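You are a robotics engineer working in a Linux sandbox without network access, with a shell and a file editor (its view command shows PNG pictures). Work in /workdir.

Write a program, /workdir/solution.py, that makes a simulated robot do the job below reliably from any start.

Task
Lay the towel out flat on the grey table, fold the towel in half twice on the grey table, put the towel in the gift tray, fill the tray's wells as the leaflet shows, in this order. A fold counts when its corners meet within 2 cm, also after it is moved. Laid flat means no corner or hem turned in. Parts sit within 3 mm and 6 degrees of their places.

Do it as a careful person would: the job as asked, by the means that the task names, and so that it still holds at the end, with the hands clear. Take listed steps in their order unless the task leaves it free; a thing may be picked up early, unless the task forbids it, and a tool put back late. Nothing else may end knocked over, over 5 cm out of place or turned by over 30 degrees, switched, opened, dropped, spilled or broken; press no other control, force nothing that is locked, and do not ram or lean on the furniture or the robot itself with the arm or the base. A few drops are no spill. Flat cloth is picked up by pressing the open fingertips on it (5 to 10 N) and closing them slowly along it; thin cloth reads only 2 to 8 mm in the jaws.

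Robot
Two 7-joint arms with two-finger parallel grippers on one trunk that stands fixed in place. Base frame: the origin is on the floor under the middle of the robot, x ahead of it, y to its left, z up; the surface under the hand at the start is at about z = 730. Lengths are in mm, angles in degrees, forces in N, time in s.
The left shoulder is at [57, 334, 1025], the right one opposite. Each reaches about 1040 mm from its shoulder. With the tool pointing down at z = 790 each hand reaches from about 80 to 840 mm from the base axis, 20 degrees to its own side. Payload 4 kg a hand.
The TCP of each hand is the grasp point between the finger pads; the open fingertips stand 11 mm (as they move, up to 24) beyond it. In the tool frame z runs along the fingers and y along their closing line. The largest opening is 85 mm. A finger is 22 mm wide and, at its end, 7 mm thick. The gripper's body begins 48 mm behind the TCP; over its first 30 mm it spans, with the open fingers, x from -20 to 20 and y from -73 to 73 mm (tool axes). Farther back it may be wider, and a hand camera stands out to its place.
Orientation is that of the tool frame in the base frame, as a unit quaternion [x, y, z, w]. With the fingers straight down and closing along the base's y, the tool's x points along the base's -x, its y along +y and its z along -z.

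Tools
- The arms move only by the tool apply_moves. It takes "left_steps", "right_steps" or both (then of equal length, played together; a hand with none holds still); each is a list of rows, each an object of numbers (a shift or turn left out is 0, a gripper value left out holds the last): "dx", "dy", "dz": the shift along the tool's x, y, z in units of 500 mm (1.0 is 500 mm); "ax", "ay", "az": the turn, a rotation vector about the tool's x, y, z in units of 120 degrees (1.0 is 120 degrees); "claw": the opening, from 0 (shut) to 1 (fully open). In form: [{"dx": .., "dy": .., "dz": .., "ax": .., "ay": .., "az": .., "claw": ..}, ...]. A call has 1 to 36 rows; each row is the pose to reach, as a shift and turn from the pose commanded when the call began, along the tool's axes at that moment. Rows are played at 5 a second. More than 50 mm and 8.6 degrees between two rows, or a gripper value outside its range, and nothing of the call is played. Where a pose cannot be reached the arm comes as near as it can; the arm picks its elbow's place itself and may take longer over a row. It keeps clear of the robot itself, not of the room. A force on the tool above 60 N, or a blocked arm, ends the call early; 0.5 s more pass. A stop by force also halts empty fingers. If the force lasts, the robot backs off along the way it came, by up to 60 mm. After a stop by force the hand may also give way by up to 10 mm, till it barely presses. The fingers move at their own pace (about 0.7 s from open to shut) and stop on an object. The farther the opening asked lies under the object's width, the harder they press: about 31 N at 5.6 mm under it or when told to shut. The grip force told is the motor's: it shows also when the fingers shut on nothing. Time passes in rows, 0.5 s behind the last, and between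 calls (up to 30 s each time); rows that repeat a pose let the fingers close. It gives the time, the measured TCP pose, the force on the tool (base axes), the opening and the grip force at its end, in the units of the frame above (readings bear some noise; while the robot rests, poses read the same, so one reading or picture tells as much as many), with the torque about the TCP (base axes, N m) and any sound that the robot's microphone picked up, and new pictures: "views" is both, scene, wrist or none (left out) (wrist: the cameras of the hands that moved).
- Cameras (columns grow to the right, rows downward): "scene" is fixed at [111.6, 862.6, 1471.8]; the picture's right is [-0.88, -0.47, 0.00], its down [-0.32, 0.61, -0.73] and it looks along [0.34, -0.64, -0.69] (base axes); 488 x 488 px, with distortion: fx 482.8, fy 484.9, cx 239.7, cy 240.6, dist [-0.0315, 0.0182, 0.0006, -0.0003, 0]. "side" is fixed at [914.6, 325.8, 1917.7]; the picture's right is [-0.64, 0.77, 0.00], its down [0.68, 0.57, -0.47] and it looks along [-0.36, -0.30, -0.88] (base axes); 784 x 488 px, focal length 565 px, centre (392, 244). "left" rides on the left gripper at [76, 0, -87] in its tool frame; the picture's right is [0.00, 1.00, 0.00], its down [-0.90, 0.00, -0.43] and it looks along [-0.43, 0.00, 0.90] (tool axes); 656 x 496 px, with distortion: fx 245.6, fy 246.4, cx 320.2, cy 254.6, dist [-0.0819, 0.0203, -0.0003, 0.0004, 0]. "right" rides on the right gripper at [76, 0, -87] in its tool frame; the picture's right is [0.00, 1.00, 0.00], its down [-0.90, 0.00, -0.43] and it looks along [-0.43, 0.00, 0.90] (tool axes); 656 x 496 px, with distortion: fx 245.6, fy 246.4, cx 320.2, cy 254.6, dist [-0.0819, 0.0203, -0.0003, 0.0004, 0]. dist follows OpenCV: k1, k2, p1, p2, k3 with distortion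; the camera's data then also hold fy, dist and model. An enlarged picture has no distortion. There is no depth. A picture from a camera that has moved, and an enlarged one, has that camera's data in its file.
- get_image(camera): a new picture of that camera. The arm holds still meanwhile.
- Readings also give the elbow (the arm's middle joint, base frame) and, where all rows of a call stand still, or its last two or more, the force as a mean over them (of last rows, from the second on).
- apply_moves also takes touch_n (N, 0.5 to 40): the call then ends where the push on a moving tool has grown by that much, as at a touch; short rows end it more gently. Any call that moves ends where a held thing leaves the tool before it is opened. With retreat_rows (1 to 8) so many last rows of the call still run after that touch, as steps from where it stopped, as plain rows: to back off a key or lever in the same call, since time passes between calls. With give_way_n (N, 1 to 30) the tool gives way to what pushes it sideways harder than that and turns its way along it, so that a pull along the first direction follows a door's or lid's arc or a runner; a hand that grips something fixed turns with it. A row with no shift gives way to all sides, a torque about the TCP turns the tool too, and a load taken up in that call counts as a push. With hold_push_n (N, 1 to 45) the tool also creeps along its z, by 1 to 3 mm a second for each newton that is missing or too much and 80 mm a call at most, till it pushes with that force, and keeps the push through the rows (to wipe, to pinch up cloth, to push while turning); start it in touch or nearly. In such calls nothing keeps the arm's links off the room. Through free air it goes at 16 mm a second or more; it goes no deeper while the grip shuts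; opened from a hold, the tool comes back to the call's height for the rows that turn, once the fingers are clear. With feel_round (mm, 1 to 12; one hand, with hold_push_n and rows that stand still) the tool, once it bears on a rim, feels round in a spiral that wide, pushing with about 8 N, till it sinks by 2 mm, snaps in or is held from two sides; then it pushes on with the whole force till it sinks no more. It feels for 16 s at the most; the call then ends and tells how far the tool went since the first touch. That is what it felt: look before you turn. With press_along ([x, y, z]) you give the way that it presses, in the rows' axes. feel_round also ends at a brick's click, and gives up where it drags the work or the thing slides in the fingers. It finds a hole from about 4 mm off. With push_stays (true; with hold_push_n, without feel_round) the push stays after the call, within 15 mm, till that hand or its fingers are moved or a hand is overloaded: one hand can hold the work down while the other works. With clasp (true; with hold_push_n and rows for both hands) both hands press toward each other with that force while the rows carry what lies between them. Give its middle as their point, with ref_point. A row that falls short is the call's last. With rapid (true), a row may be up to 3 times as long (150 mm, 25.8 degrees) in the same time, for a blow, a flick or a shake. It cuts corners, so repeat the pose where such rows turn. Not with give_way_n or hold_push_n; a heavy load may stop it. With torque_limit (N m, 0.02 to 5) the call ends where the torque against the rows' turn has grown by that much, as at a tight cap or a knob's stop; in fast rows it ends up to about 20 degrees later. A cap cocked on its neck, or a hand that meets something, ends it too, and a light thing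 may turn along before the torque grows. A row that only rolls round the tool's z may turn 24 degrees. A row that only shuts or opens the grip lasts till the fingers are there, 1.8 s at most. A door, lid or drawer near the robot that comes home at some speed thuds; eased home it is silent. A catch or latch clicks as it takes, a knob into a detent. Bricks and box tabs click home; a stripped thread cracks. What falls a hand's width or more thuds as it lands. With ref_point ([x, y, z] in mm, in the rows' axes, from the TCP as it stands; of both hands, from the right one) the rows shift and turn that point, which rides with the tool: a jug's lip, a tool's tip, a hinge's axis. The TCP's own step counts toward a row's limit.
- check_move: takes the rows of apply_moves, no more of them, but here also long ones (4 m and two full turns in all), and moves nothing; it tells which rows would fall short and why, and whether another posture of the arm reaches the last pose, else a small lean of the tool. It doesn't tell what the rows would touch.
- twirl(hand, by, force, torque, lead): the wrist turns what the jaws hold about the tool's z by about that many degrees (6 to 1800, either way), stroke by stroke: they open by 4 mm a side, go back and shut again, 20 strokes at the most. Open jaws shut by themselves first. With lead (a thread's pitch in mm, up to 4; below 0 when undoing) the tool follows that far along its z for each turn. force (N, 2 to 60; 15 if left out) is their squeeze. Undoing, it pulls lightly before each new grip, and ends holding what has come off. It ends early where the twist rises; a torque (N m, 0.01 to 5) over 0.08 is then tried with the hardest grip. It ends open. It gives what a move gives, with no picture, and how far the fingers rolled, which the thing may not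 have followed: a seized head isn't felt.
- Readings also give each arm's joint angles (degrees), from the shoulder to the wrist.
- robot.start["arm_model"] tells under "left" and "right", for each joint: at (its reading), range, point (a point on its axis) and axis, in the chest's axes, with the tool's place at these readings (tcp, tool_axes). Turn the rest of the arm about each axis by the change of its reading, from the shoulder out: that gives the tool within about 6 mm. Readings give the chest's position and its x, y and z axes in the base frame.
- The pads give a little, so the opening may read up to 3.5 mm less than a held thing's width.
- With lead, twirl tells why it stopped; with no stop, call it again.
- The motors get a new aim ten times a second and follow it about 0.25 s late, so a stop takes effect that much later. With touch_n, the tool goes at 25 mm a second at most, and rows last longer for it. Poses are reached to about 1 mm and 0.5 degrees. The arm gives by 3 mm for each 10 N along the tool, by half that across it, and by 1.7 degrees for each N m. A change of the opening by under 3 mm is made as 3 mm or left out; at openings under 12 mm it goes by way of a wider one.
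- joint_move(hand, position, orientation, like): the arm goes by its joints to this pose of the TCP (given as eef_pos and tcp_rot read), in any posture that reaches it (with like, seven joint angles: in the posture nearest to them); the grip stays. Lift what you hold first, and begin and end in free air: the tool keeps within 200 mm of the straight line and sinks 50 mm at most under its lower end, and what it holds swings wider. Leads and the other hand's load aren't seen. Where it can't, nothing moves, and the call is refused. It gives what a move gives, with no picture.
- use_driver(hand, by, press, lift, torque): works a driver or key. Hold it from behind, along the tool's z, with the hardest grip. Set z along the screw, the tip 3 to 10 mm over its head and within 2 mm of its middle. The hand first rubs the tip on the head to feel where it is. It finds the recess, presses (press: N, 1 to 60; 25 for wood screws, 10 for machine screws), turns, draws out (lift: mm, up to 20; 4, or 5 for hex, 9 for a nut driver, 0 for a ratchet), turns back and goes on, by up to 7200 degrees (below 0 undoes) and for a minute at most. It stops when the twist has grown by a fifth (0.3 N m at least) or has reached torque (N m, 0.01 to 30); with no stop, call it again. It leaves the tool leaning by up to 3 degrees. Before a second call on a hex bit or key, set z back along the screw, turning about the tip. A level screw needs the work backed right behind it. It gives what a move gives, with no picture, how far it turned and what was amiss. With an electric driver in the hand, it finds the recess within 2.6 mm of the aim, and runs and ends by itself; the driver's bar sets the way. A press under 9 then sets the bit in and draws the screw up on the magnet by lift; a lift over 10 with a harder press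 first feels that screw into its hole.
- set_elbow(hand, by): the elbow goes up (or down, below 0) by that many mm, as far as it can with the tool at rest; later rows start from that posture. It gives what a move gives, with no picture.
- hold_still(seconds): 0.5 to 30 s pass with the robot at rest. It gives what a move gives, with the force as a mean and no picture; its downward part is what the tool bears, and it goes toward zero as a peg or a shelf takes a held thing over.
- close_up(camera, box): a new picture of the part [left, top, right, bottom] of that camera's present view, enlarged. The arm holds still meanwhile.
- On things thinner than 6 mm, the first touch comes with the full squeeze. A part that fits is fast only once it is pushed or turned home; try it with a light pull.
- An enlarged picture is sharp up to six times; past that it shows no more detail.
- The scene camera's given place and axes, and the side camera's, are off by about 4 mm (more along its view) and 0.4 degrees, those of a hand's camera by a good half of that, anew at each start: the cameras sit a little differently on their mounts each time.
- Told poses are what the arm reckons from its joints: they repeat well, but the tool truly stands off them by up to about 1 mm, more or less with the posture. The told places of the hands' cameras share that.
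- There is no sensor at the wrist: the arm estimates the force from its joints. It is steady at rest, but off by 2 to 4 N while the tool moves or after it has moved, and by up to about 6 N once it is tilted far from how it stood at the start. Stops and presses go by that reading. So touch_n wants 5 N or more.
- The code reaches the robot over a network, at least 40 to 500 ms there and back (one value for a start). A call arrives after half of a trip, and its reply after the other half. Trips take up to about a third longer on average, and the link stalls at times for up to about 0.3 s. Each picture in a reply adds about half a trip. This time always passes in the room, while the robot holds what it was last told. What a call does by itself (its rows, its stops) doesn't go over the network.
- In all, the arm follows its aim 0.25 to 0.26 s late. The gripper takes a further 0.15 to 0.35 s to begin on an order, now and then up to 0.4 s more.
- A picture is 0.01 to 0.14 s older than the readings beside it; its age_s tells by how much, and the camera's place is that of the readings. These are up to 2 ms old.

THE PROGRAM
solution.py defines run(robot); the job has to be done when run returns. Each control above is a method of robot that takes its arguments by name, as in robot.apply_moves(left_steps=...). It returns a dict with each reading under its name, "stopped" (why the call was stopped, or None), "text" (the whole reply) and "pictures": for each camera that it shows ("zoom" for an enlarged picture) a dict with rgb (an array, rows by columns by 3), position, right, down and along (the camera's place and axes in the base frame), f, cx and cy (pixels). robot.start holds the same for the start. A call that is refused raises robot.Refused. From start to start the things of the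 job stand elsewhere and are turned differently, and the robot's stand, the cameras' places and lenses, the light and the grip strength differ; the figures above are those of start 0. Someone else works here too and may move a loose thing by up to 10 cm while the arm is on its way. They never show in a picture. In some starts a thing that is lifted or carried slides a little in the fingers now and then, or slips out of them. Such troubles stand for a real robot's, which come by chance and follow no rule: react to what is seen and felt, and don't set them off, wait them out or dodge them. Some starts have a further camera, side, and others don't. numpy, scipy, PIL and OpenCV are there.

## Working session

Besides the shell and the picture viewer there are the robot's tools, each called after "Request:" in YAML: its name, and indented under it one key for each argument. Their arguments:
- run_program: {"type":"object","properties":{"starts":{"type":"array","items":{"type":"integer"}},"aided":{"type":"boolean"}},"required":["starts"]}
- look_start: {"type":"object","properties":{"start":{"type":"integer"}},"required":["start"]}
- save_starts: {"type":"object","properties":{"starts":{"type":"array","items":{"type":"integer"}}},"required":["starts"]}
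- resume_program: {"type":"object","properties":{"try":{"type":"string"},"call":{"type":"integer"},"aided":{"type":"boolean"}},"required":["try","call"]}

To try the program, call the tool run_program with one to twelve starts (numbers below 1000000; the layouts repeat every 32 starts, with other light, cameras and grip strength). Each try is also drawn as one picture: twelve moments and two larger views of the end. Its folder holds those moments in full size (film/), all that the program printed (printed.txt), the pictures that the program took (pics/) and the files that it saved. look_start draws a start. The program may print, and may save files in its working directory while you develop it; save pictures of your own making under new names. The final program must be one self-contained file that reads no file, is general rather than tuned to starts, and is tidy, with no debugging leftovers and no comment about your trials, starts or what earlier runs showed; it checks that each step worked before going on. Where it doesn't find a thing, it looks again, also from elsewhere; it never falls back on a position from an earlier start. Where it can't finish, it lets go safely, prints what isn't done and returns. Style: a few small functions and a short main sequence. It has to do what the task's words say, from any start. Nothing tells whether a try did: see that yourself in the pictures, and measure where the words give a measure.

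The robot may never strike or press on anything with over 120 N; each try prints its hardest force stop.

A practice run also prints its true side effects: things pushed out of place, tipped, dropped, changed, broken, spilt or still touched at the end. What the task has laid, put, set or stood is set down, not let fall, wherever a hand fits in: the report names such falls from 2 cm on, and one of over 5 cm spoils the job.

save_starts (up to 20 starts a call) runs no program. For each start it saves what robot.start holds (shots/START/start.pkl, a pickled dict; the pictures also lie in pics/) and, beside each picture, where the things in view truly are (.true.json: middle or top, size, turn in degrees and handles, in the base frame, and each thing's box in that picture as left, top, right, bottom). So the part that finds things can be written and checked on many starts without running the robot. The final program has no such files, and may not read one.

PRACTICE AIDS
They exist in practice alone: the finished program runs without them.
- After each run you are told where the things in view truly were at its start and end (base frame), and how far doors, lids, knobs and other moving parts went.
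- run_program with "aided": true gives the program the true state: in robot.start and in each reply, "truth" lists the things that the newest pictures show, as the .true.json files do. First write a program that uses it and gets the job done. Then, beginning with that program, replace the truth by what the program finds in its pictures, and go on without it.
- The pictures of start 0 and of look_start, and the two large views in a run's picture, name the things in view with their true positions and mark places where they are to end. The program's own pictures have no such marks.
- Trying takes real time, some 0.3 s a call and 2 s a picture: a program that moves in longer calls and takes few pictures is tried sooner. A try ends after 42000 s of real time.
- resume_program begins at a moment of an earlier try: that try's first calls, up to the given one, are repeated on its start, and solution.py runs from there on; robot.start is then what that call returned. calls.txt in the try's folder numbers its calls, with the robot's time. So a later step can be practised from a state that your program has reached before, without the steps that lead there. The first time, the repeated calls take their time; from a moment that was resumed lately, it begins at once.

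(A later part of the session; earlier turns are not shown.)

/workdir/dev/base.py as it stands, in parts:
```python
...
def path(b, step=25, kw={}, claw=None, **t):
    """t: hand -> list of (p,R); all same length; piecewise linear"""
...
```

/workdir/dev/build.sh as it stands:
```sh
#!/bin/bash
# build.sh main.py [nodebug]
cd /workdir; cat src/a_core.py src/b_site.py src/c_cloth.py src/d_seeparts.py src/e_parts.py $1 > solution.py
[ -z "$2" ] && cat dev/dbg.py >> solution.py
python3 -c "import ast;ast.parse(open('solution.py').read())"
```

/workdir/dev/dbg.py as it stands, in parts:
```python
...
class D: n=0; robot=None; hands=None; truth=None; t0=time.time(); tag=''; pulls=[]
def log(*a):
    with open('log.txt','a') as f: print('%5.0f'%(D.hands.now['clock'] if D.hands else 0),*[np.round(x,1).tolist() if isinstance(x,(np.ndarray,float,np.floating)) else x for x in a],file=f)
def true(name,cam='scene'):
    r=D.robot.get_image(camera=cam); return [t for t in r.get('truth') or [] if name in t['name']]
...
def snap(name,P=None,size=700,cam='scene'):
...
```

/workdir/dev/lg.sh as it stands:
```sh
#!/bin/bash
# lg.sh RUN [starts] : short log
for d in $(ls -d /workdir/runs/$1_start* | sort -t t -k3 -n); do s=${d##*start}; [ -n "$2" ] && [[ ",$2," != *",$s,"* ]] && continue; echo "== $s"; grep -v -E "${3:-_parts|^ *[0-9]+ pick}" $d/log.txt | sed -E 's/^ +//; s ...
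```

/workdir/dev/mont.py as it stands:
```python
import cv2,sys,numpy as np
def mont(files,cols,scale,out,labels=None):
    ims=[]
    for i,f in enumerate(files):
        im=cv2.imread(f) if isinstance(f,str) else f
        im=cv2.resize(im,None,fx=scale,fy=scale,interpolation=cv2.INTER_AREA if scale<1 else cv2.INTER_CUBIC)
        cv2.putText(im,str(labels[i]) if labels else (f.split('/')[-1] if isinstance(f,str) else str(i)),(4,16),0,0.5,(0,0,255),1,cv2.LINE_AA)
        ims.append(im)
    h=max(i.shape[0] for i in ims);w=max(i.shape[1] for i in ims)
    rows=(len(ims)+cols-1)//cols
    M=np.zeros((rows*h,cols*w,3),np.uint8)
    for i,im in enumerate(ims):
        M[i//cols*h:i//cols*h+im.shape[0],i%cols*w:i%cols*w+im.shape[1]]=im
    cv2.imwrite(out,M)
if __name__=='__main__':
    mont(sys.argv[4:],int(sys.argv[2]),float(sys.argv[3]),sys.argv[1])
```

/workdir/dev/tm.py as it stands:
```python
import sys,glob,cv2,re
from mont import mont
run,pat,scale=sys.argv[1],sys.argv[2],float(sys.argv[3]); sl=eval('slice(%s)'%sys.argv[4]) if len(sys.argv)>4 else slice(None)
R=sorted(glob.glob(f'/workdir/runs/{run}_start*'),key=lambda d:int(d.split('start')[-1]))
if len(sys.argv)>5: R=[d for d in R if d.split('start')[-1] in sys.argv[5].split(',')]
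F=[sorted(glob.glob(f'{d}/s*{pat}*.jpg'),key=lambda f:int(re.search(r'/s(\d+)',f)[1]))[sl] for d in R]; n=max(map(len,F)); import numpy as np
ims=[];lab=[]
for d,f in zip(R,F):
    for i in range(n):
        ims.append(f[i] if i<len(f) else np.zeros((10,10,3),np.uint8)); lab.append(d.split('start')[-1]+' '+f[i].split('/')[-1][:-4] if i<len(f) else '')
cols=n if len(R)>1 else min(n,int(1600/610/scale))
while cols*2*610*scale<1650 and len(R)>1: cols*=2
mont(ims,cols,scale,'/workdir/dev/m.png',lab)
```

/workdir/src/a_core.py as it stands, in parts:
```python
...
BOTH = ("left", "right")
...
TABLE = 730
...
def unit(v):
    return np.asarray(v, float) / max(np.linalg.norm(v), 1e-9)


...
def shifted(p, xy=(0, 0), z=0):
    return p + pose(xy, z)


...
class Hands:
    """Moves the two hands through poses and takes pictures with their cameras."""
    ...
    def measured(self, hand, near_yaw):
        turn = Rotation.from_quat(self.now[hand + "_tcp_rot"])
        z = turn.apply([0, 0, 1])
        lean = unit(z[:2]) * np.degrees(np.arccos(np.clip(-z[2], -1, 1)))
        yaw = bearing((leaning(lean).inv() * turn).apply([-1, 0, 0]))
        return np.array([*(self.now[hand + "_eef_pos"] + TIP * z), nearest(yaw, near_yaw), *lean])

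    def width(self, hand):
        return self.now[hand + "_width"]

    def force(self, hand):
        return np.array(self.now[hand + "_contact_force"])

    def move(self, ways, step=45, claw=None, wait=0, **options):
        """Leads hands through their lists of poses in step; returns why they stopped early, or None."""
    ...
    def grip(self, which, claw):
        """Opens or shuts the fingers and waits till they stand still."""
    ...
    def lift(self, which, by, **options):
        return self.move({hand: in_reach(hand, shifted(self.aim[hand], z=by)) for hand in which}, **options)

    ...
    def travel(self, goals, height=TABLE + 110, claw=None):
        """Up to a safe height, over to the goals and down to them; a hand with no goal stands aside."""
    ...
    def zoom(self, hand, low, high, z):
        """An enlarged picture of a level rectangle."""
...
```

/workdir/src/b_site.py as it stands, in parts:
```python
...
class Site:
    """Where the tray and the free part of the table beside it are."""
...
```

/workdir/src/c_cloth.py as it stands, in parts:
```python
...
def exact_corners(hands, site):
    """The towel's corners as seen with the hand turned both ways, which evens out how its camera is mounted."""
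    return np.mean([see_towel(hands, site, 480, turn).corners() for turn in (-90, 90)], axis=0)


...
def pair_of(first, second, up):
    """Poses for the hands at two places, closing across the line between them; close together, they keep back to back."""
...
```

View /workdir/dev/m.png

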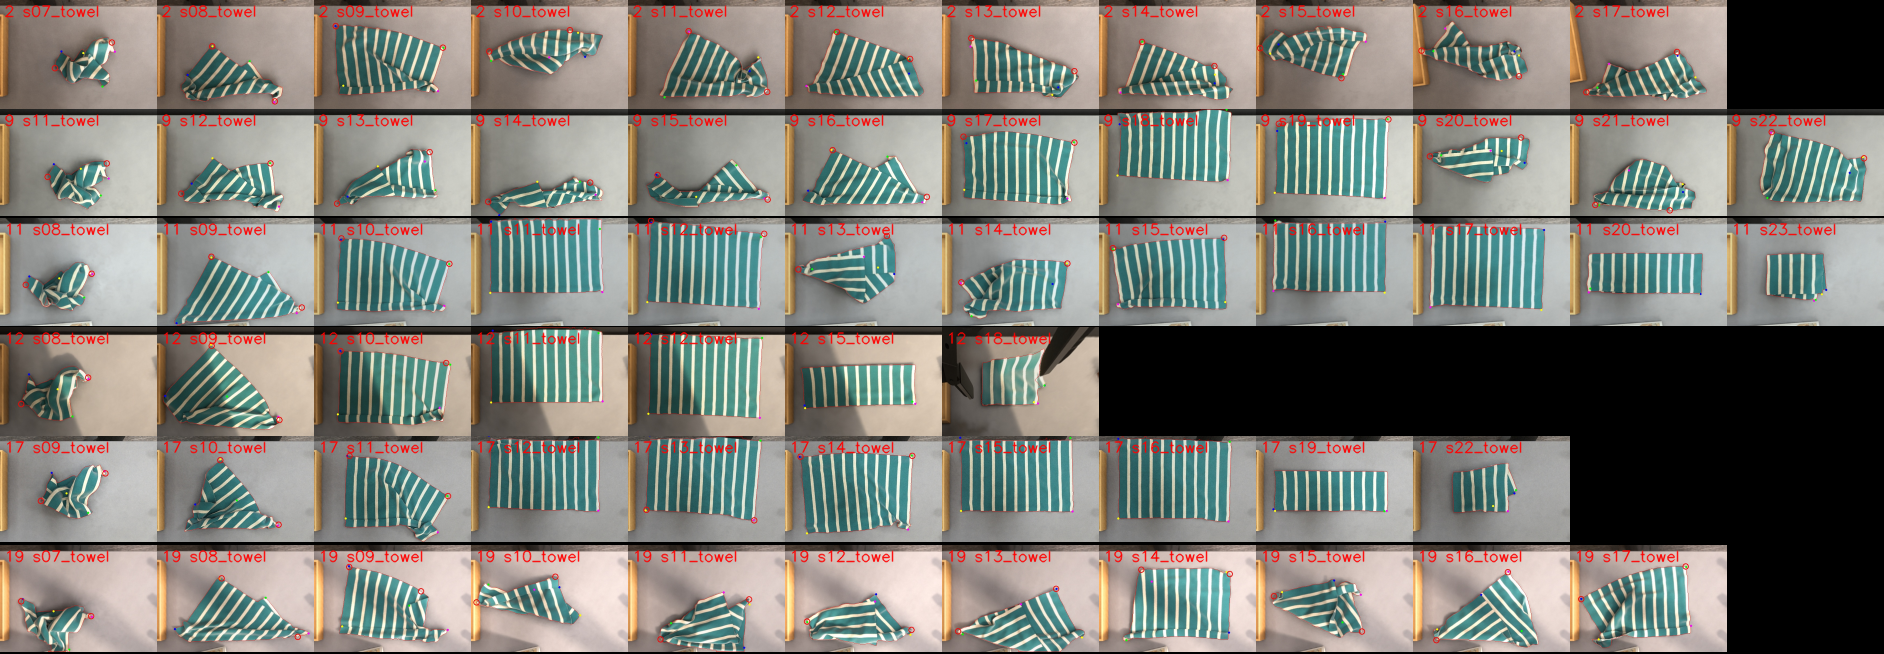

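```bash
cd /workdir; dev/lg.sh 028 2,9,11 "_parts|pick|stretch|SHORT" | cut -c1-110; dev/lg.sh 028 12,17 "_parts|pick|stretch|SHORT" | grep -A8 -E "==|fold 1" | cut -c1-110 | tail -24; python3 dev/tm.py 028 'towel' 0.5 0,12 2,19,9 >/dev/null; python3 - <<'E'
import cv2,glob,sys
sys.path.insert(0,'/workdir/dev'); from mont import mont
F=[f for s in(2,19) for f in sorted(glob.glob(f'/workdir/runs/028_start{s}/s*towel.jpg'))[:10]]+sorted(glob.glob('/workdir/runs/028_start9/s*towel.jpg'))[:5]
mont(F,5,.6,'/workdir/dev/m.png',[f.split('start')[1][:-10] for f in F])
E
```

```text
== 2
7 site [532.0,-126.0,0.0] 336.0 688.0 17.0 721.0
72 s07 0.19 [106,250,204,197] blunt 41 open 0.18 12:81
88 pinch l(483,383) w 6.1 r(562,218) lean 16 w 4.1
117 s08 0.35 [122,443,296,124] blunt 80 open 0.34 
127 pinch l(667,425) w 4.4 r(517,181) w 8.5
147 s09 0.70 [256,341,168,456] blunt 48 open 0.68 
159 pinch l(518,444) w 2.7 r(442,83) w 3.7
176 trail left
181 s10 0.36 [178,238,78,415] blunt 4 open 0.35 12:92
191 pinch l(459,349) w 3.7 r(508,66) w 2.7
210 s11 0.52 [264,211,199,297] blunt 86 open 0.51 12:65
219 pinch l(646,478) w 3.7 r(465,213) w 2.7
243 s12 0.58 [161,440,140,314] blunt 10 open 0.56 12:56
256 pinch l(562,430) w 6.8 r(466,177) w 2.7
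276 s13 0.48 [203,340,91,436] blunt 15 open 0.48 12:44
286 pinch l(605,457) w 9.2 r(485,117) w 8.5
307 s14 0.45 [199,413,80,347] blunt 18 open 0.44 12:33
318 pinch l(590,402) w 3.7 r(503,148) w 6.8
335 trail left
342 s15 0.40 [68,345,175,385] blunt 19 open 0.37 12:50
356 pinch l(573,301) w 2.7 r(484,32) w 33.3
368 STOP stopped in row 1 (right hand): the held thing left the tool; the commanded pose is now the measured o
370 pinch l(573,301) w 2.7 r(484,32) w 33.3
387 pinch l(573,301) w 10.5
402 trail left
408 s16 0.34 [18,360,88,358] blunt 11 open 0.33 03:94 12:29
422 pinch l(566,375) w 4.1 r(509,52) w 32.0
434 pinch l(566,375) w 4.1 r(503,72) w 4.1
457 s17 0.38 [55,416,127,332] blunt 6 open 0.37 03:97
470 pinch l(540,387) w 4.1 r(645,77) w 3.7
487 CRASH Failed('the towel does not lie flat') [('run',983),('run',880),('lay_flat',646)]
487 END real 1642
== 9
8 site [378.0,-422.0,0.0] 186.0 534.0 -279.0 421.0
62 STOP stopped in row 6 (left hand): the held thing left the tool; the commanded pose is now the measured one
110 s11 0.20 [143,165,187,271] blunt 63 open 0.20 03:69
122 pinch l(389,64) w 4.8 r(427,-111) w 3.6
157 s12 0.37 [154,406,159,254] blunt 27 open 0.37 
173 pinch l(399,101) w 2.8 r(483,-186) w 4.8
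195 s13 0.35 [250,379,176,167] blunt 58 open 0.35 
206 pinch l(349,105) w 3.6 r(498,-194) w 3.2
231 s14 0.24 [833,273,43,924] blunt 560 open 0.25 03:75
245 pinch l(468,126) w 3.2 r(519,-212) w 3.2
268 s15 0.30 [100,445,132,338] blunt 23 open 0.30 
283 pinch l(499,196) w 3.2 r(444,-200) w 3.2
304 s16 0.49 [129,475,478,333] blunt 236 open 0.49 
321 pinch l(491,202) w 4.0 r(350,-135) w 2.8
340 s17 0.81 [220,392,227,412] blunt 8 open 0.79 
355 pinch l(318,161) w 2.8 r(298,-212) w 2.8
365 to edge
374 s18 0.86 [230,408,268,414] blunt 10 open 0.82 
382 draw_in
386 s19 0.95 [257,408,296,409] blunt 3 open 0.94 
400 pinch l(234,165) lean 6 w 2.8 r(250,-215) lean 12 w 3.2
416 trail left
425 s20 0.32 [278,152,106,406] blunt 39 open 0.32 01:48 12:95
438 pinch l(303,85) w 3.6 r(351,-217) w 6.0
459 s21 0.38 [138,389,140,214] blunt 28 open 0.37 12:38
473 pinch l(509,60) w 2.4 r(511,-204) w 2.0
494 s22 0.66 [242,356,136,368] blunt 10 open 0.65 12:75
508 pinch l(376,178) w 2.8 r(283,-140) w 3.2
525 CRASH Failed('the towel does not lie flat') [('run',983),('run',880),('lay_flat',646)]
525 END real 1789
== 11
9 site [426.0,-30.0,0.0] 232.0 582.0 113.0 823.0
82 s08 0.20 [176,836,569,320] blunt 627 open 0.20 03:92
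97 pinch l(414,388) w 5.2 r(461,204) w 3.6
138 s09 0.56 [257,490,259,0] blunt 85 open 0.55 
152 pinch l(541,585) w 5.7 r(387,282) w 2.7
175 s10 0.78 [264,395,192,376] blunt 2 open 0.76 
188 pinch l(405,564) w 2.7 r(319,198) w 2.7
198 to edge
205 s11 0.93 [264,417,270,413] blunt 5 open 0.90 
212 draw_in
216 s12 1.00 [298,417,277,420] blunt 2 open 0.97 
228 pinch l(298,569) w 2.3 r(254,182) w 8.8
243 trail left
250 s13 0.40 [243,142,176,395] blunt 75 open 0.39 01:66 12:65
265 pinch l(312,468) w 2.7 r(404,160) w 5.2
285 s14 0.53 [146,369,165,374] blunt 24 open 0.51 12:92
298 pinch l(406,525) w 2.7 r(466,186) w 3.1
319 s15 0.83 [223,395,264,414] blunt 5 open 0.80 
333 pinch l(317,532) w 2.3 r(355,150) w 2.7
342 to edge
349 s16 0.87 [241,415,255,416] blunt 2 open 0.88 
357 draw_in
361 s17 1.03 [293,414,297,419] blunt 8 open 1.00 
372 fold 1 off [3.3,0.1]
385 pinch l(403,547) w 2.3 r(393,163) w 3.1
401 s20 0.52 [139,422,146,422] blunt 4 open 0.50 03:15 12:6
412 fold 2 off [-5.0,-5.0]
428 pinch l(477,355) lean 7 w 5.2 r(360,360) lean 23 w 2.7
448 s23 0.29 [147,211,161,206] blunt 15 open 0.28 01:37 02:60 03:6 12:22 13:31 23:53
448 END real 1210
187 fold 1 off [0.8,-0.1]
199 pinch l(349,116) w 2.8 r(335,-264) w 3.2
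214 s15 0.52 [150,412,148,419] blunt 4 open 0.51 03:13 12:10
223 fold 2 off [3.2,3.2]
236 pinch l(319,-87) lean 7 w 4.0 r(441,-83) lean 7 w 2.4
254 s18 0.31 [165,209,194,210] blunt 7 open 0.29 01:15 02:71 03:72 12:73 13:74 23:10
254 END real 596
== 17
8 site [428.0,-618.0,0.0] 240.0 584.0 -475.0 219.0
93 s09 0.23 [284,186,221,468] blunt 264 open 0.22 12:93
103 pinch l(366,-149) w 6.4 r(456,-320) w 3.2
129 s10 0.39 [87,231,352,99] blunt 88 open 0.39 
144 pinch l(540,-89) w 5.1 r(339,-283) w 2.9
163 s11 0.68 [255,343,209,321] blunt 22 open 0.68 
176 pinch l(462,-37) w 2.9 r(327,-364) w 2.9
186 to edge
--
284 fold 1 off [4.0,-2.6]
299 pinch l(390,-37) w 2.9 r(374,-418) w 2.6
315 s19 0.52 [149,419,149,416] blunt 4 open 0.51 03:9 12:9
325 fold 2 off [0.8,0.8]
340 pinch l(361,-229) lean 7 w 3.2 r(484,-230) lean 7 w 2.9
362 s22 0.29 [148,170,181,202] blunt 2 open 0.29 01:58 02:70 03:83 12:92 23:13
362 END real 864
```

View /workdir/dev/m.png

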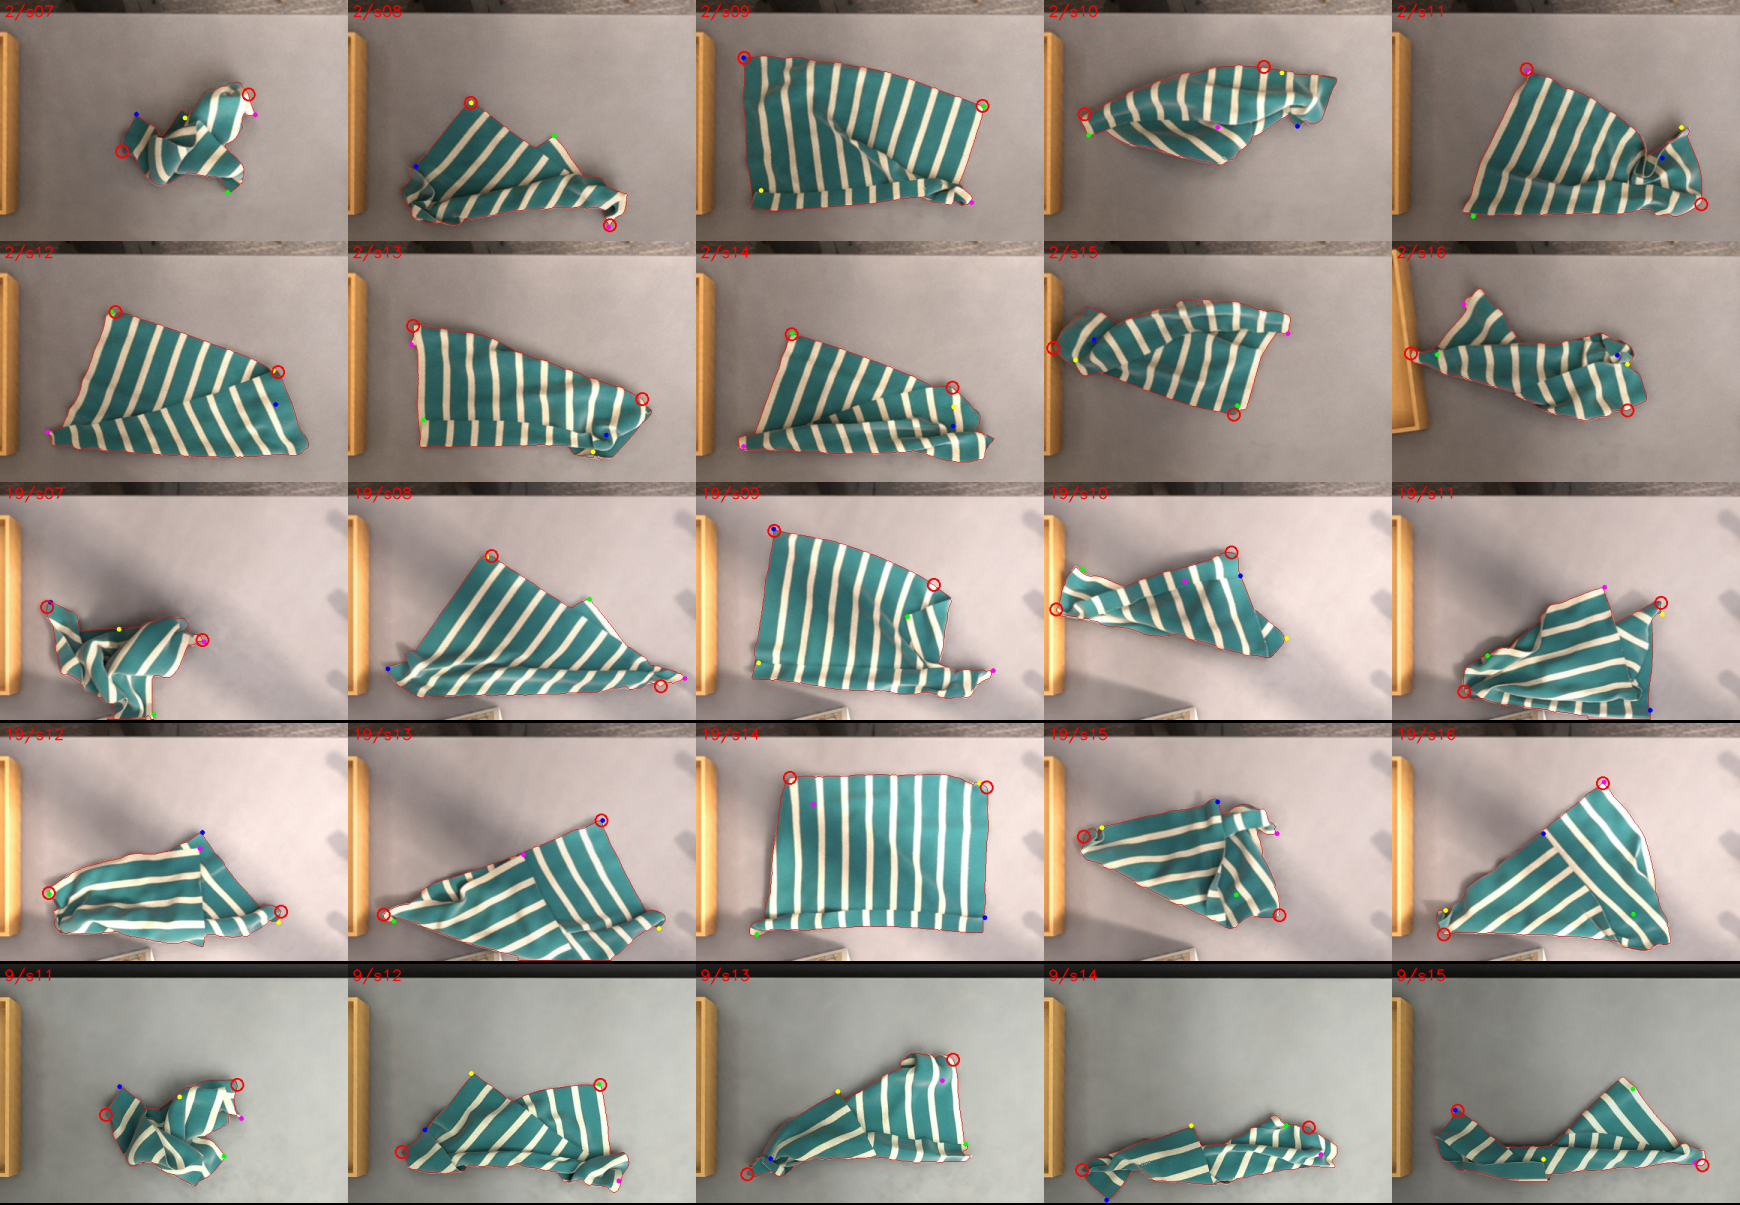

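```bash
cd /workdir; grep -A2 "fold 2" runs/0{19,26,28}*/log.txt | grep pinch | cut -c6-140; grep -h -B0 -A3 "fold" runs/019_start1/log.txt | cut -c1-160 | tail -12; for s in 11 12 17; do grep -E "s(17|12|16|20|15|19)_towel" runs/028_start$s/log.txt | cut -c1-100; done; grep -n "def fold" -A32 /tmp/src_old/c_cloth.py | sed -n 1,22p | cut -c1-170; grep -n "def pinch" -A12 /tmp/src_old/c_cloth.py | cut -c1-170; python3 - <<'E'
import cv2,glob,sys
sys.path.insert(0,'/workdir/dev'); from mont import mont
F=[f'/workdir/runs/028_start{a}_towel.jpg' for a in('11/s12','11/s23','17/s13','17/s22','9/s19','12/s18')]
mont(F,3,.8,'/workdir/dev/m.png',[f.split('start')[1][:-10] for f in F])
E
```

```text
026_start1/log.txt-  289   pinch l(532,10) lean 0 w 10.9 F 8 r(415,10) lean 0 w 3.6 F 6
028_start11/log.txt-  428   pinch l(477,355) lean 7 w 5.2 F 5 r(360,360) lean 23 w 2.7 F 2
028_start12/log.txt-  236   pinch l(319,-87) lean 7 w 4.0 F 5 r(441,-83) lean 7 w 2.4 F 1
028_start17/log.txt-  340   pinch l(361,-229) lean 7 w 3.2 F 2 r(484,-230) lean 7 w 2.9 F 2
  216 s12_towel #107 share 1.00 sides [298, 417, 277, 420] blunt 2 open 0.97 
  319 s15_towel #144 share 0.83 sides [223, 395, 264, 414] blunt 5 open 0.80 
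  349 s16_towel #154 share 0.87 sides [241, 415, 255, 416] blunt 2 open 0.88 
  361 s17_towel #158 share 1.03 sides [293, 414, 297, 419] blunt 8 open 1.00 
  401 s20_towel #172 share 0.52 sides [139, 422, 146, 422] blunt 4 open 0.50 03:15 12:6
  177 s12_towel #89 share 1.01 sides [294, 409, 296, 416] blunt 4 open 0.99 
  214 s15_towel #103 share 0.52 sides [150, 412, 148, 419] blunt 4 open 0.51 03:13 12:10
  193 s12_towel #99 share 0.87 sides [250, 408, 264, 403] blunt 2 open 0.89 
  263 s15_towel #123 share 0.91 sides [261, 414, 265, 411] blunt 2 open 0.92 
  274 s16_towel #127 share 1.01 sides [295, 411, 296, 417] blunt 4 open 1.00 
  315 s19_towel #141 share 0.52 sides [149, 419, 149, 416] blunt 4 open 0.51 03:9 12:9
165:def fold(hands, towel, way, end, layers):
166-    """Lifts the towel by the ends of its middle line and lays the hanging halves down along a way."""
167-    middle, size, turn = towel.box()
168-    axis = int(abs(way[1]))
169-    drop, half = size[axis] / 2, turning(turn)[:, 1 - axis] * (size[1 - axis] / 2 - 14)
170-    if pinch(hands, pair_of(middle + half, middle - half, ON_CLOTH - 2.5 + layers)):
171-        let_go(hands, BOTH)
172-        return False
173-    gap = hands.aim["left"][:2] - hands.aim["right"][:2]
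174-    gap = across(way) * np.sign(gap @ across(way)) * length(gap)
175-    hands.move(together([abreast(hands, middle, ON_CLOTH + drop + 25, gap),
176-                         abreast(hands, end - way * (drop + 55), ON_CLOTH + drop + 25, gap)]), step=25)
177-    snap('hang', [*(end - way * drop), TABLE + 100], 500)
178-    path = [(drop + 30, drop - 5, 0), (60, 35, 20), (20, 8, 25), (0, 2, 25)]
179-    hands.move(together([abreast(hands, end - way * back, ON_CLOTH + up, gap, -way * lean) for back, up, lean in path]), step=25)
180-    let_go(hands, BOTH, 30)
181-    return True
182-
183-
184-def to_tray(hands, site, towel, crease, way):
185-    """Lifts the folded towel by the middle of its last crease and lays it in the tray along a way."""
186-    middle, size, turn = towel.box()
72:def pinch(hands, spots, opening=48):
73-    """Presses the fingertips on the cloth and shuts them; returns the hands that hold nothing."""
74-    hands.travel({hand: shifted(p, z=40) for hand, p in spots.items()}, claw=opening)
75-    hands.move({hand: [shifted(p, z=20), shifted(p, z=6), shifted(p, z=1), p] for hand, p in spots.items()},
76-               step=25, wait=1)
77-    hands.grip(spots, 0)
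78-    return [hand for hand in spots if hands.width(hand) < 1]
79-
80-
81-def let_go(hands, which, opening=40):
82-    hands.move({hand: hands.aim[hand] for hand in which}, claw=opening)
83-    hands.shift(which, z=70, step=25)
84-
```

View /workdir/dev/m.png

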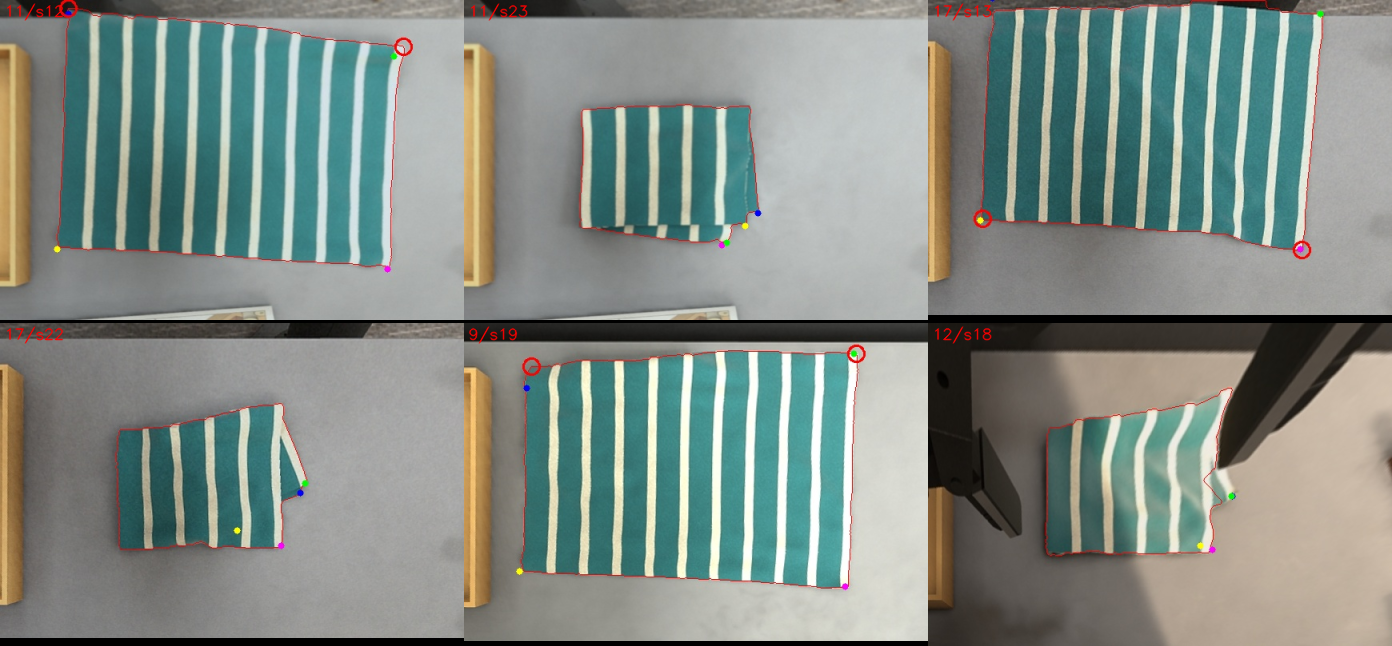

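```bash
cd /workdir; cat > dev/x6.py <<'E'
class S: pass
def site_of(x,y):
    s=Site.__new__(Site); s.tray=np.array([x,y,0.]); s.right,s.far=y+143,x+156; s.near=x-190; s.left=y+845; s.middle=np.array([(s.near+s.far)/2,s.right+245]); return s
def tc():
    return np.array(true('towel')[0]['own_corners'])
def run(robot):
    hands=Hands(robot); site=site_of(425,-625)
    q=exact_corners(hands,site); ends=(q[[0,1]]+q[[3,2]])/2; u=unit(ends[1]-ends[0])
    for dy,up,lean,op,slow in ((0,-3,0,48,0),(70,-5,0,48,0),(-70,-3,7,48,0),(130,-1,0,48,0),(-130,-3,0,48,1),(0,-3,0,64,1),(70,-3,0,36,1),(-70,-7,0,48,1)):
        sp=pair_of(ends[0]+11*u+dy*Y,ends[1]-11*u+dy*Y,0)
        for h in sp: sp[h][2]=TABLE+up; sp[h][4:]=unit(ends.mean(0)+dy*Y-sp[h][:2])*lean
        a=tc()
        hands.travel({h:shifted(p,z=40) for h,p in sp.items()},claw=op); hands.move({h:[shifted(p,z=z) for z in(20,6,1,0)] for h,p in sp.items()},step=25,wait=1)
        f0=[hands.force(h)[2] for h in BOTH]; z0=[hands.measured(h,0)[2]-TABLE for h in BOTH]
        if slow:
            for c in np.linspace(op,0,5)[1:]: hands.move(sp,claw=c)
        hands.grip(sp,0); f1=[hands.force(h)[2] for h in BOTH]; z1=[hands.measured(h,0)[2]-TABLE for h in BOTH]
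        hands.lift(BOTH,45,step=15); b=tc(); d=(b-a)[:,1]
        log('T',dy,up,lean,op,slow,'F',np.array(f0+f1),'z',np.array(z0+z1),'w',hands.width('left'),hands.width('right'),'dy 0/3',d[0],d[3],'1/2',d[1],d[2])
        snap('t',[*(ends.mean(0)+dy*Y),TABLE+20],300)
        hands.move({h:[shifted(p,z=10),shifted(p,z=1)] for h,p in sp.items()},step=15); hands.grip(sp,op+6); hands.lift(BOTH,50)
E
dev/build.sh dev/x6.py
```

```text
(no output)
```

Request:
resume_program:
  try: "028_start17"
  call: 141
  aided: true

```text
start 17: the program ran to its end; ended at 501 s after 108 calls; force stops 0; side effects: none; picture: runs/029_start17/film.png
truly, at the start (base frame, mm): towel middle [421.0, -228.0, 754.0], its own corners [[349.0, -118.0, 741.0], [432.0, -259.0, 731.0], [356.0, -314.0, 736.0], [504.0, -179.0, 731.0]], 22% lying open; grey table top [565.0, -295.0, 730.0], turned -90.0 degrees; gift tray top [425.0, -599.0, 735.0], turned -90.0 degrees; cedar block middle [419.0, 82.0, 752.0], turned -85.0 degrees; cedar block middle [448.0, -58.0, 752.0], turned -79.0 degrees; soap bar middle [592.0, 45.0, 752.0], turned 70.0 degrees; teal mending spool middle [289.0, 107.0, 753.0], turned -164.0 degrees; yellow mending spool middle [480.0, 19.0, 753.0], turned 154.0 degrees; cream mending spool middle [301.0, -147.0, 753.0], turned -139.0 degrees; gift tray leaflet middle [733.0, -495.0, 863.0], turned -91.0 degrees; gift tray middle [425.0, -625.0, 745.0], turned -90.0 degrees
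truly, at the end (base frame, mm): towel middle [433.0, -225.0, 738.0], its own corners [[497.0, -72.0, 733.0], [517.0, -367.0, 734.0], [514.0, -370.0, 731.0], [491.0, -111.0, 731.0]], 37% lying open; grey table top [565.0, -295.0, 730.0], turned -90.0 degrees; gift tray top [425.0, -599.0, 735.0], turned -90.0 degrees; cedar block middle [439.0, 160.0, 752.0], turned -74.0 degrees; cedar block middle [590.0, 131.0, 752.0], turned -55.0 degrees; soap bar middle [679.0, 41.0, 752.0], turned 74.0 degrees; teal mending spool middle [289.0, 107.0, 753.0], turned -164.0 degrees; yellow mending spool middle [499.0, 116.0, 753.0], turned 164.0 degrees; cream mending spool middle [364.0, 147.0, 753.0], turned -101.0 degrees; gift tray leaflet middle [733.0, -495.0, 863.0], turned -91.0 degrees; gift tray middle [425.0, -625.0, 745.0], turned -90.0 degrees
```

```bash
cd /workdir; dev/lg.sh 029; python3 dev/tm.py 029 '_t' 0.6
```

```text
== 17
340 T 0 -3 0 48 0 F [2.4,5.5,5.6,13.0] z [-1.6,-1.4,0.9,2.1] w 3.2 6.7 dy 0/3 -25.0 -23.0 1/2 39.0 34.0
357 T 70 -5 0 48 0 F [5.5,9.2,8.3,15.3] z [-1.7,-1.6,1.1,1.3] w 3.5 3.8 dy 0/3 -35.0 -34.0 1/2 1.0 0.0
375 T -70 -3 7 48 0 F [2.5,7.7,6.1,12.4] z [-1.7,-0.4,0.9,2.3] w 2.9 4.5 dy 0/3 0.0 0.0 1/2 39.0 33.0
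393 T 130 -1 0 48 0 F [-0.3,2.6,7.2,6.7] z [-1.0,-1.0,3.4,1.6] w 3.5 3.5 dy 0/3 -36.0 -46.0 1/2 0.0 0.0
404 SHORT l [360,-359,767,-1,0,0] at [359,-359,792,-1] r [486,-360,767,-181,0,0] at [485,-360,766,-181] row 10 (row 10: joint 4 at its end (1 is at the shoulder); short by 24.0 mm and 4.0 degrees) right_eef_pos: [484.7,-360.4,790.
414 STOP stopped in row 3 (right hand): the held thing left the tool; the commanded pose is now the measured one at [356.3,-351.6,816.0] [485.1,-359.8,788.1]
416 T -130 -3 0 48 1 F [-0.6,1.3,-0.1,23.4] z [50.3,26.6,16.8,0.7] w 0.0 0.0 dy 0/3 0.0 0.0 1/2 -2.0 -3.0
418 SHORT l [360,-359,728,-1,0,0] at [358,-355,757,-1] r [486,-360,728,-181,0,0] at [486,-361,744,-180] n: row 3 (row 3: joint 4 at its end (1 is at the shoulder); short by 7.0 mm and 1.0 degrees) right_eef_pos: [485.9,-360.6,768.
442 T 0 -3 0 64 1 F [-0.8,2.8,6.3,9.7] z [-3.0,-2.9,1.3,1.6] w 3.2 3.8 dy 0/3 -8.0 -1.0 1/2 24.0 11.0
467 T 70 -3 0 36 1 F [4.3,8.0,6.1,9.9] z [-0.3,0.1,1.2,1.4] w 3.5 2.6 dy 0/3 -10.0 -6.0 1/2 1.0 0.0
494 T -70 -7 0 48 1 F [4.2,11.2,5.4,17.7] z [-2.2,-2.1,0.7,1.3] w 3.8 3.5 dy 0/3 0.0 0.0 1/2 33.0 28.0
501 END real 1446
```

View /workdir/dev/m.png

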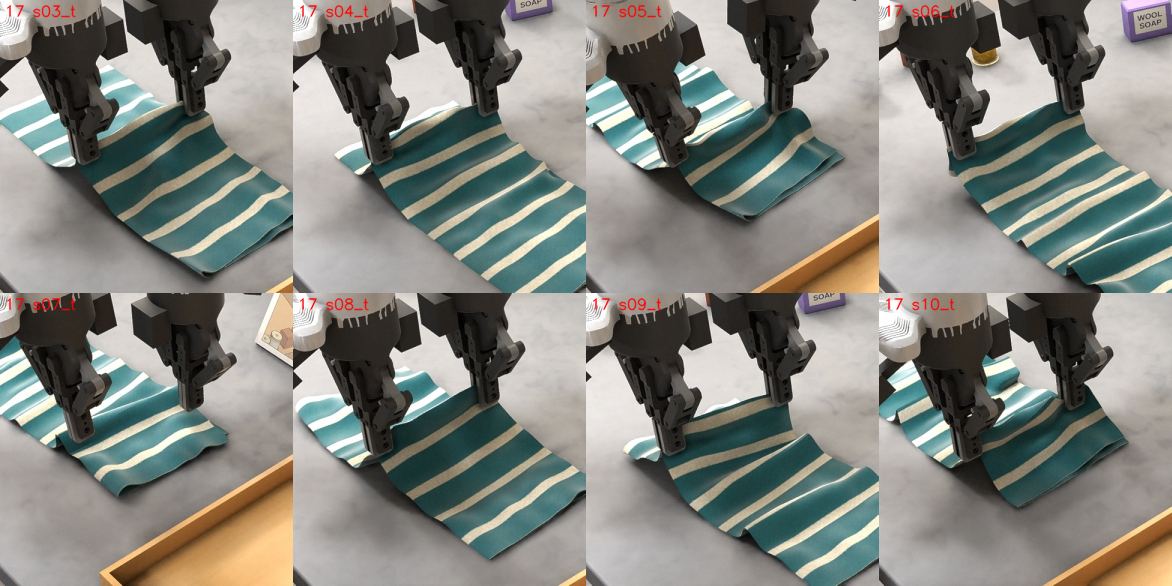

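```bash
cd /workdir; python3 - <<'E'
s=open('dev/x6.py').read()
a=s.index("    for dy,up"); 
s=s[:a]+'''    for dy,up,lean,op,inw in ((0,.7,7,48,13),(75,-3,7,48,13),(-70,-3,7,48,24),(140,.7,7,48,24),(20,-3,7,60,24),(95,-5,7,48,24)):
        sp=pair_of(ends[0]+(30-inw)*u+dy*Y,ends[1]-inw*u+dy*Y,0)
        for h in sp: sp[h][2]=TABLE+up; sp[h][4:]=unit(ends.mean(0)+dy*Y-sp[h][:2])*lean
        hands.travel({h:shifted(p,z=40) for h,p in sp.items()},claw=op); hands.move({h:[shifted(p,z=z) for z in(20,6,1,0)] for h,p in sp.items()},step=25,wait=1)
        f0=[hands.force(h)[2] for h in BOTH]
        hands.grip(sp,0); f1=[hands.force(h)[2] for h in BOTH]
        hands.lift(BOTH,60,step=15)
        log('T',dy,up,lean,op,inw,'F',np.array(f0+f1),'w',hands.width('left'),hands.width('right'))
        c=hands.aim['right'][:2]; D.n+=1; cv2.imwrite('s%02d_t.jpg'%D.n,hands.zoom('right',c-(20,60),c+(20,60),TABLE+40)['rgb'][...,::-1])
        hands.move({h:[shifted(p,z=10),shifted(p,z=1)] for h,p in sp.items()},step=15); hands.grip(sp,op+6); hands.lift(BOTH,50)
'''
open('dev/x6.py','w').write(s)
E
dev/build.sh dev/x6.py
```

```text
(no output)
```

Request:
resume_program:
  try: "028_start17"
  call: 141
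  aided: true

```text
start 17: the program ran to its end; ended at 430 s after 55 calls; force stops 0; side effects: none; picture: runs/030_start17/film.png
truly, at the start (base frame, mm): towel middle [421.0, -228.0, 754.0], its own corners [[349.0, -118.0, 741.0], [432.0, -259.0, 731.0], [356.0, -314.0, 736.0], [504.0, -179.0, 731.0]], 22% lying open; grey table top [565.0, -295.0, 730.0], turned -90.0 degrees; gift tray top [425.0, -599.0, 735.0], turned -90.0 degrees; cedar block middle [419.0, 82.0, 752.0], turned -85.0 degrees; cedar block middle [448.0, -58.0, 752.0], turned -79.0 degrees; soap bar middle [592.0, 45.0, 752.0], turned 70.0 degrees; teal mending spool middle [289.0, 107.0, 753.0], turned -164.0 degrees; yellow mending spool middle [480.0, 19.0, 753.0], turned 154.0 degrees; cream mending spool middle [301.0, -147.0, 753.0], turned -139.0 degrees; gift tray leaflet middle [733.0, -495.0, 863.0], turned -91.0 degrees; gift tray middle [425.0, -625.0, 745.0], turned -90.0 degrees
truly, at the end (base frame, mm): towel middle [422.0, -206.0, 737.0], its own corners [[478.0, -50.0, 732.0], [513.0, -350.0, 735.0], [511.0, -358.0, 731.0], [471.0, -54.0, 731.0]], 38% lying open; grey table top [565.0, -295.0, 730.0], turned -90.0 degrees; gift tray top [425.0, -599.0, 735.0], turned -90.0 degrees; cedar block middle [439.0, 160.0, 752.0], turned -74.0 degrees; cedar block middle [590.0, 131.0, 752.0], turned -55.0 degrees; soap bar middle [679.0, 41.0, 752.0], turned 74.0 degrees; teal mending spool middle [289.0, 107.0, 753.0], turned -164.0 degrees; yellow mending spool middle [499.0, 116.0, 753.0], turned 164.0 degrees; cream mending spool middle [364.0, 147.0, 753.0], turned -101.0 degrees; gift tray leaflet middle [733.0, -495.0, 863.0],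 turned -91.0 degrees
```

```bash
cd /workdir; dev/lg.sh 030; python3 dev/tm.py 030 '_t' 0.7
```

```text
== 17
339 T 0 0.7 7 48 13 F [-0.4,1.6,2.3,8.1] w 3.5 4.8
357 T 75 -3 7 48 13 F [3.8,6.5,7.2,11.9] w 11.2 10.9
375 T -70 -3 7 48 24 F [1.3,7.2,5.0,13.9] w 0.0 3.8
391 T 140 0.7 7 48 24 F [0.6,1.3,3.0,5.0] w 3.5 3.8
406 T 20 -3 7 60 24 F [0.2,4.1,4.3,13.6] w 3.2 3.5
423 T 95 -5 7 48 24 F [7.3,10.2,11.6,14.2] w 2.9 3.5
430 END real 410
```

View /workdir/dev/m.png

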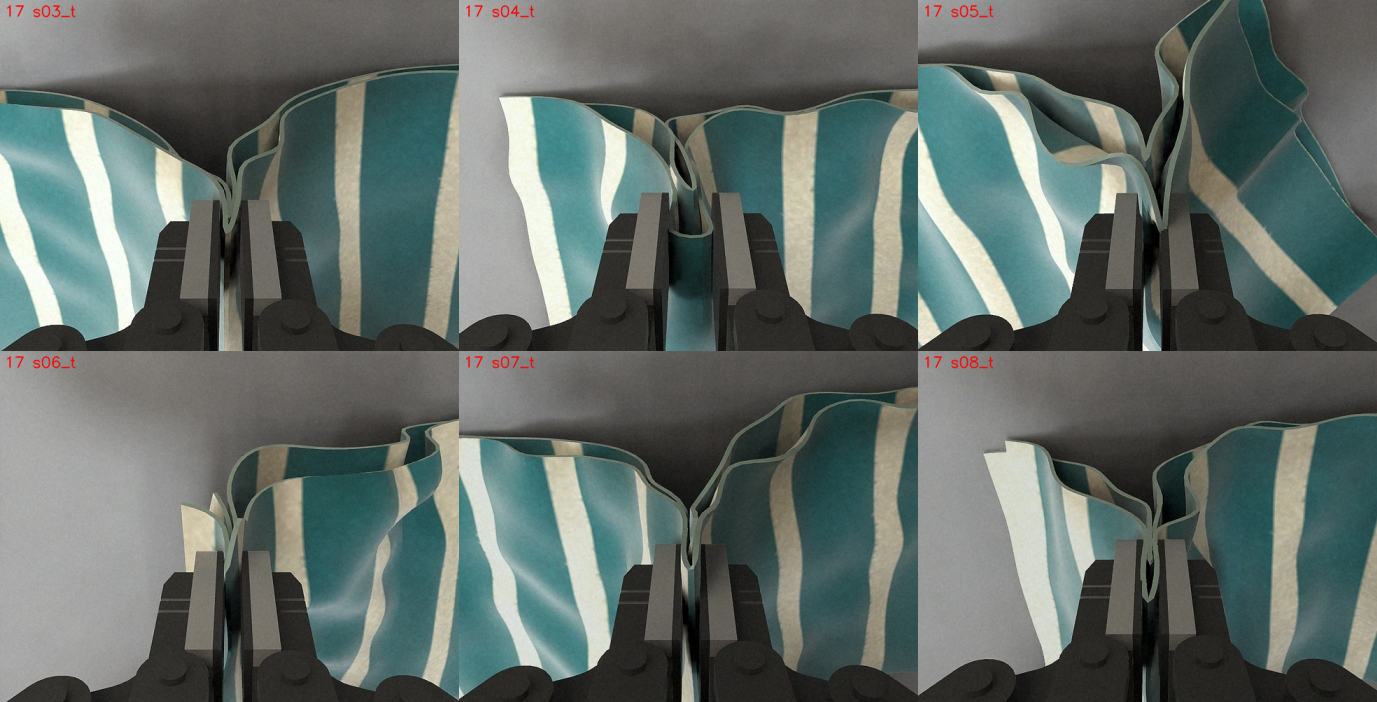

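```bash
cd /workdir; python3 - <<'E'
import pickle,numpy as np,glob,cv2,sys
sys.path.insert(0,'dev'); from mont import mont
F=['028_start11/s17','028_start11/s20','028_start12/s12','028_start12/s15','028_start17/s16','028_start17/s19','026_start1/s18','026_start1/s22']
for f in F:
    d=pickle.load(open(f'runs/{f}_towel.pkl','rb')); c=np.array([t for t in d['truth'] if t['name']=='towel'][0]['own_corners'])
    print(f,c.astype(int).tolist(),(c[0]-c[3]),(c[1]-c[2]))
mont([f'runs/{f}_towel.jpg' for f in F[::2]+F[1::2]],4,.7,'dev/m.png',F[::2]+F[1::2])
E
```

```text
028_start11/s17 [[542, 147, 736], [552, 558, 732], [256, 568, 731], [252, 154, 731]] [290.  -7.   5.] [296. -10.   1.]
028_start11/s20 [[487, 152, 739], [493, 564, 737], [493, 566, 731], [473, 158, 735]] [14. -6.  4.] [ 0. -2.  6.]
028_start12/s12 [[498, 127, 731], [483, -286, 731], [189, -275, 733], [202, 135, 731]] [296.  -8.   0.] [294. -11.  -2.]
028_start12/s15 [[446, 121, 742], [462, -287, 731], [452, -289, 731], [438, 110, 741]] [ 8. 11.  1.] [10.  2.  0.]
028_start17/s16 [[536, -26, 733], [525, -434, 733], [230, -434, 736], [241, -21, 733]] [295.  -5.   0.] [295.   0.  -3.]
028_start17/s19 [[497, -21, 734], [497, -435, 735], [491, -441, 731], [498, -30, 731]] [-1.  9.  3.] [6. 6. 4.]
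026_start1/s18 [[603, 199, 731], [572, -211, 731], [281, -191, 729], [310, 216, 738]] [293. -17.  -7.] [291. -20.   2.]
026_start1/s22 [[547, 217, 732], [546, -195, 739], [540, -194, 738], [546, 214, 731]] [1. 3. 1.] [ 6. -1.  1.]
```

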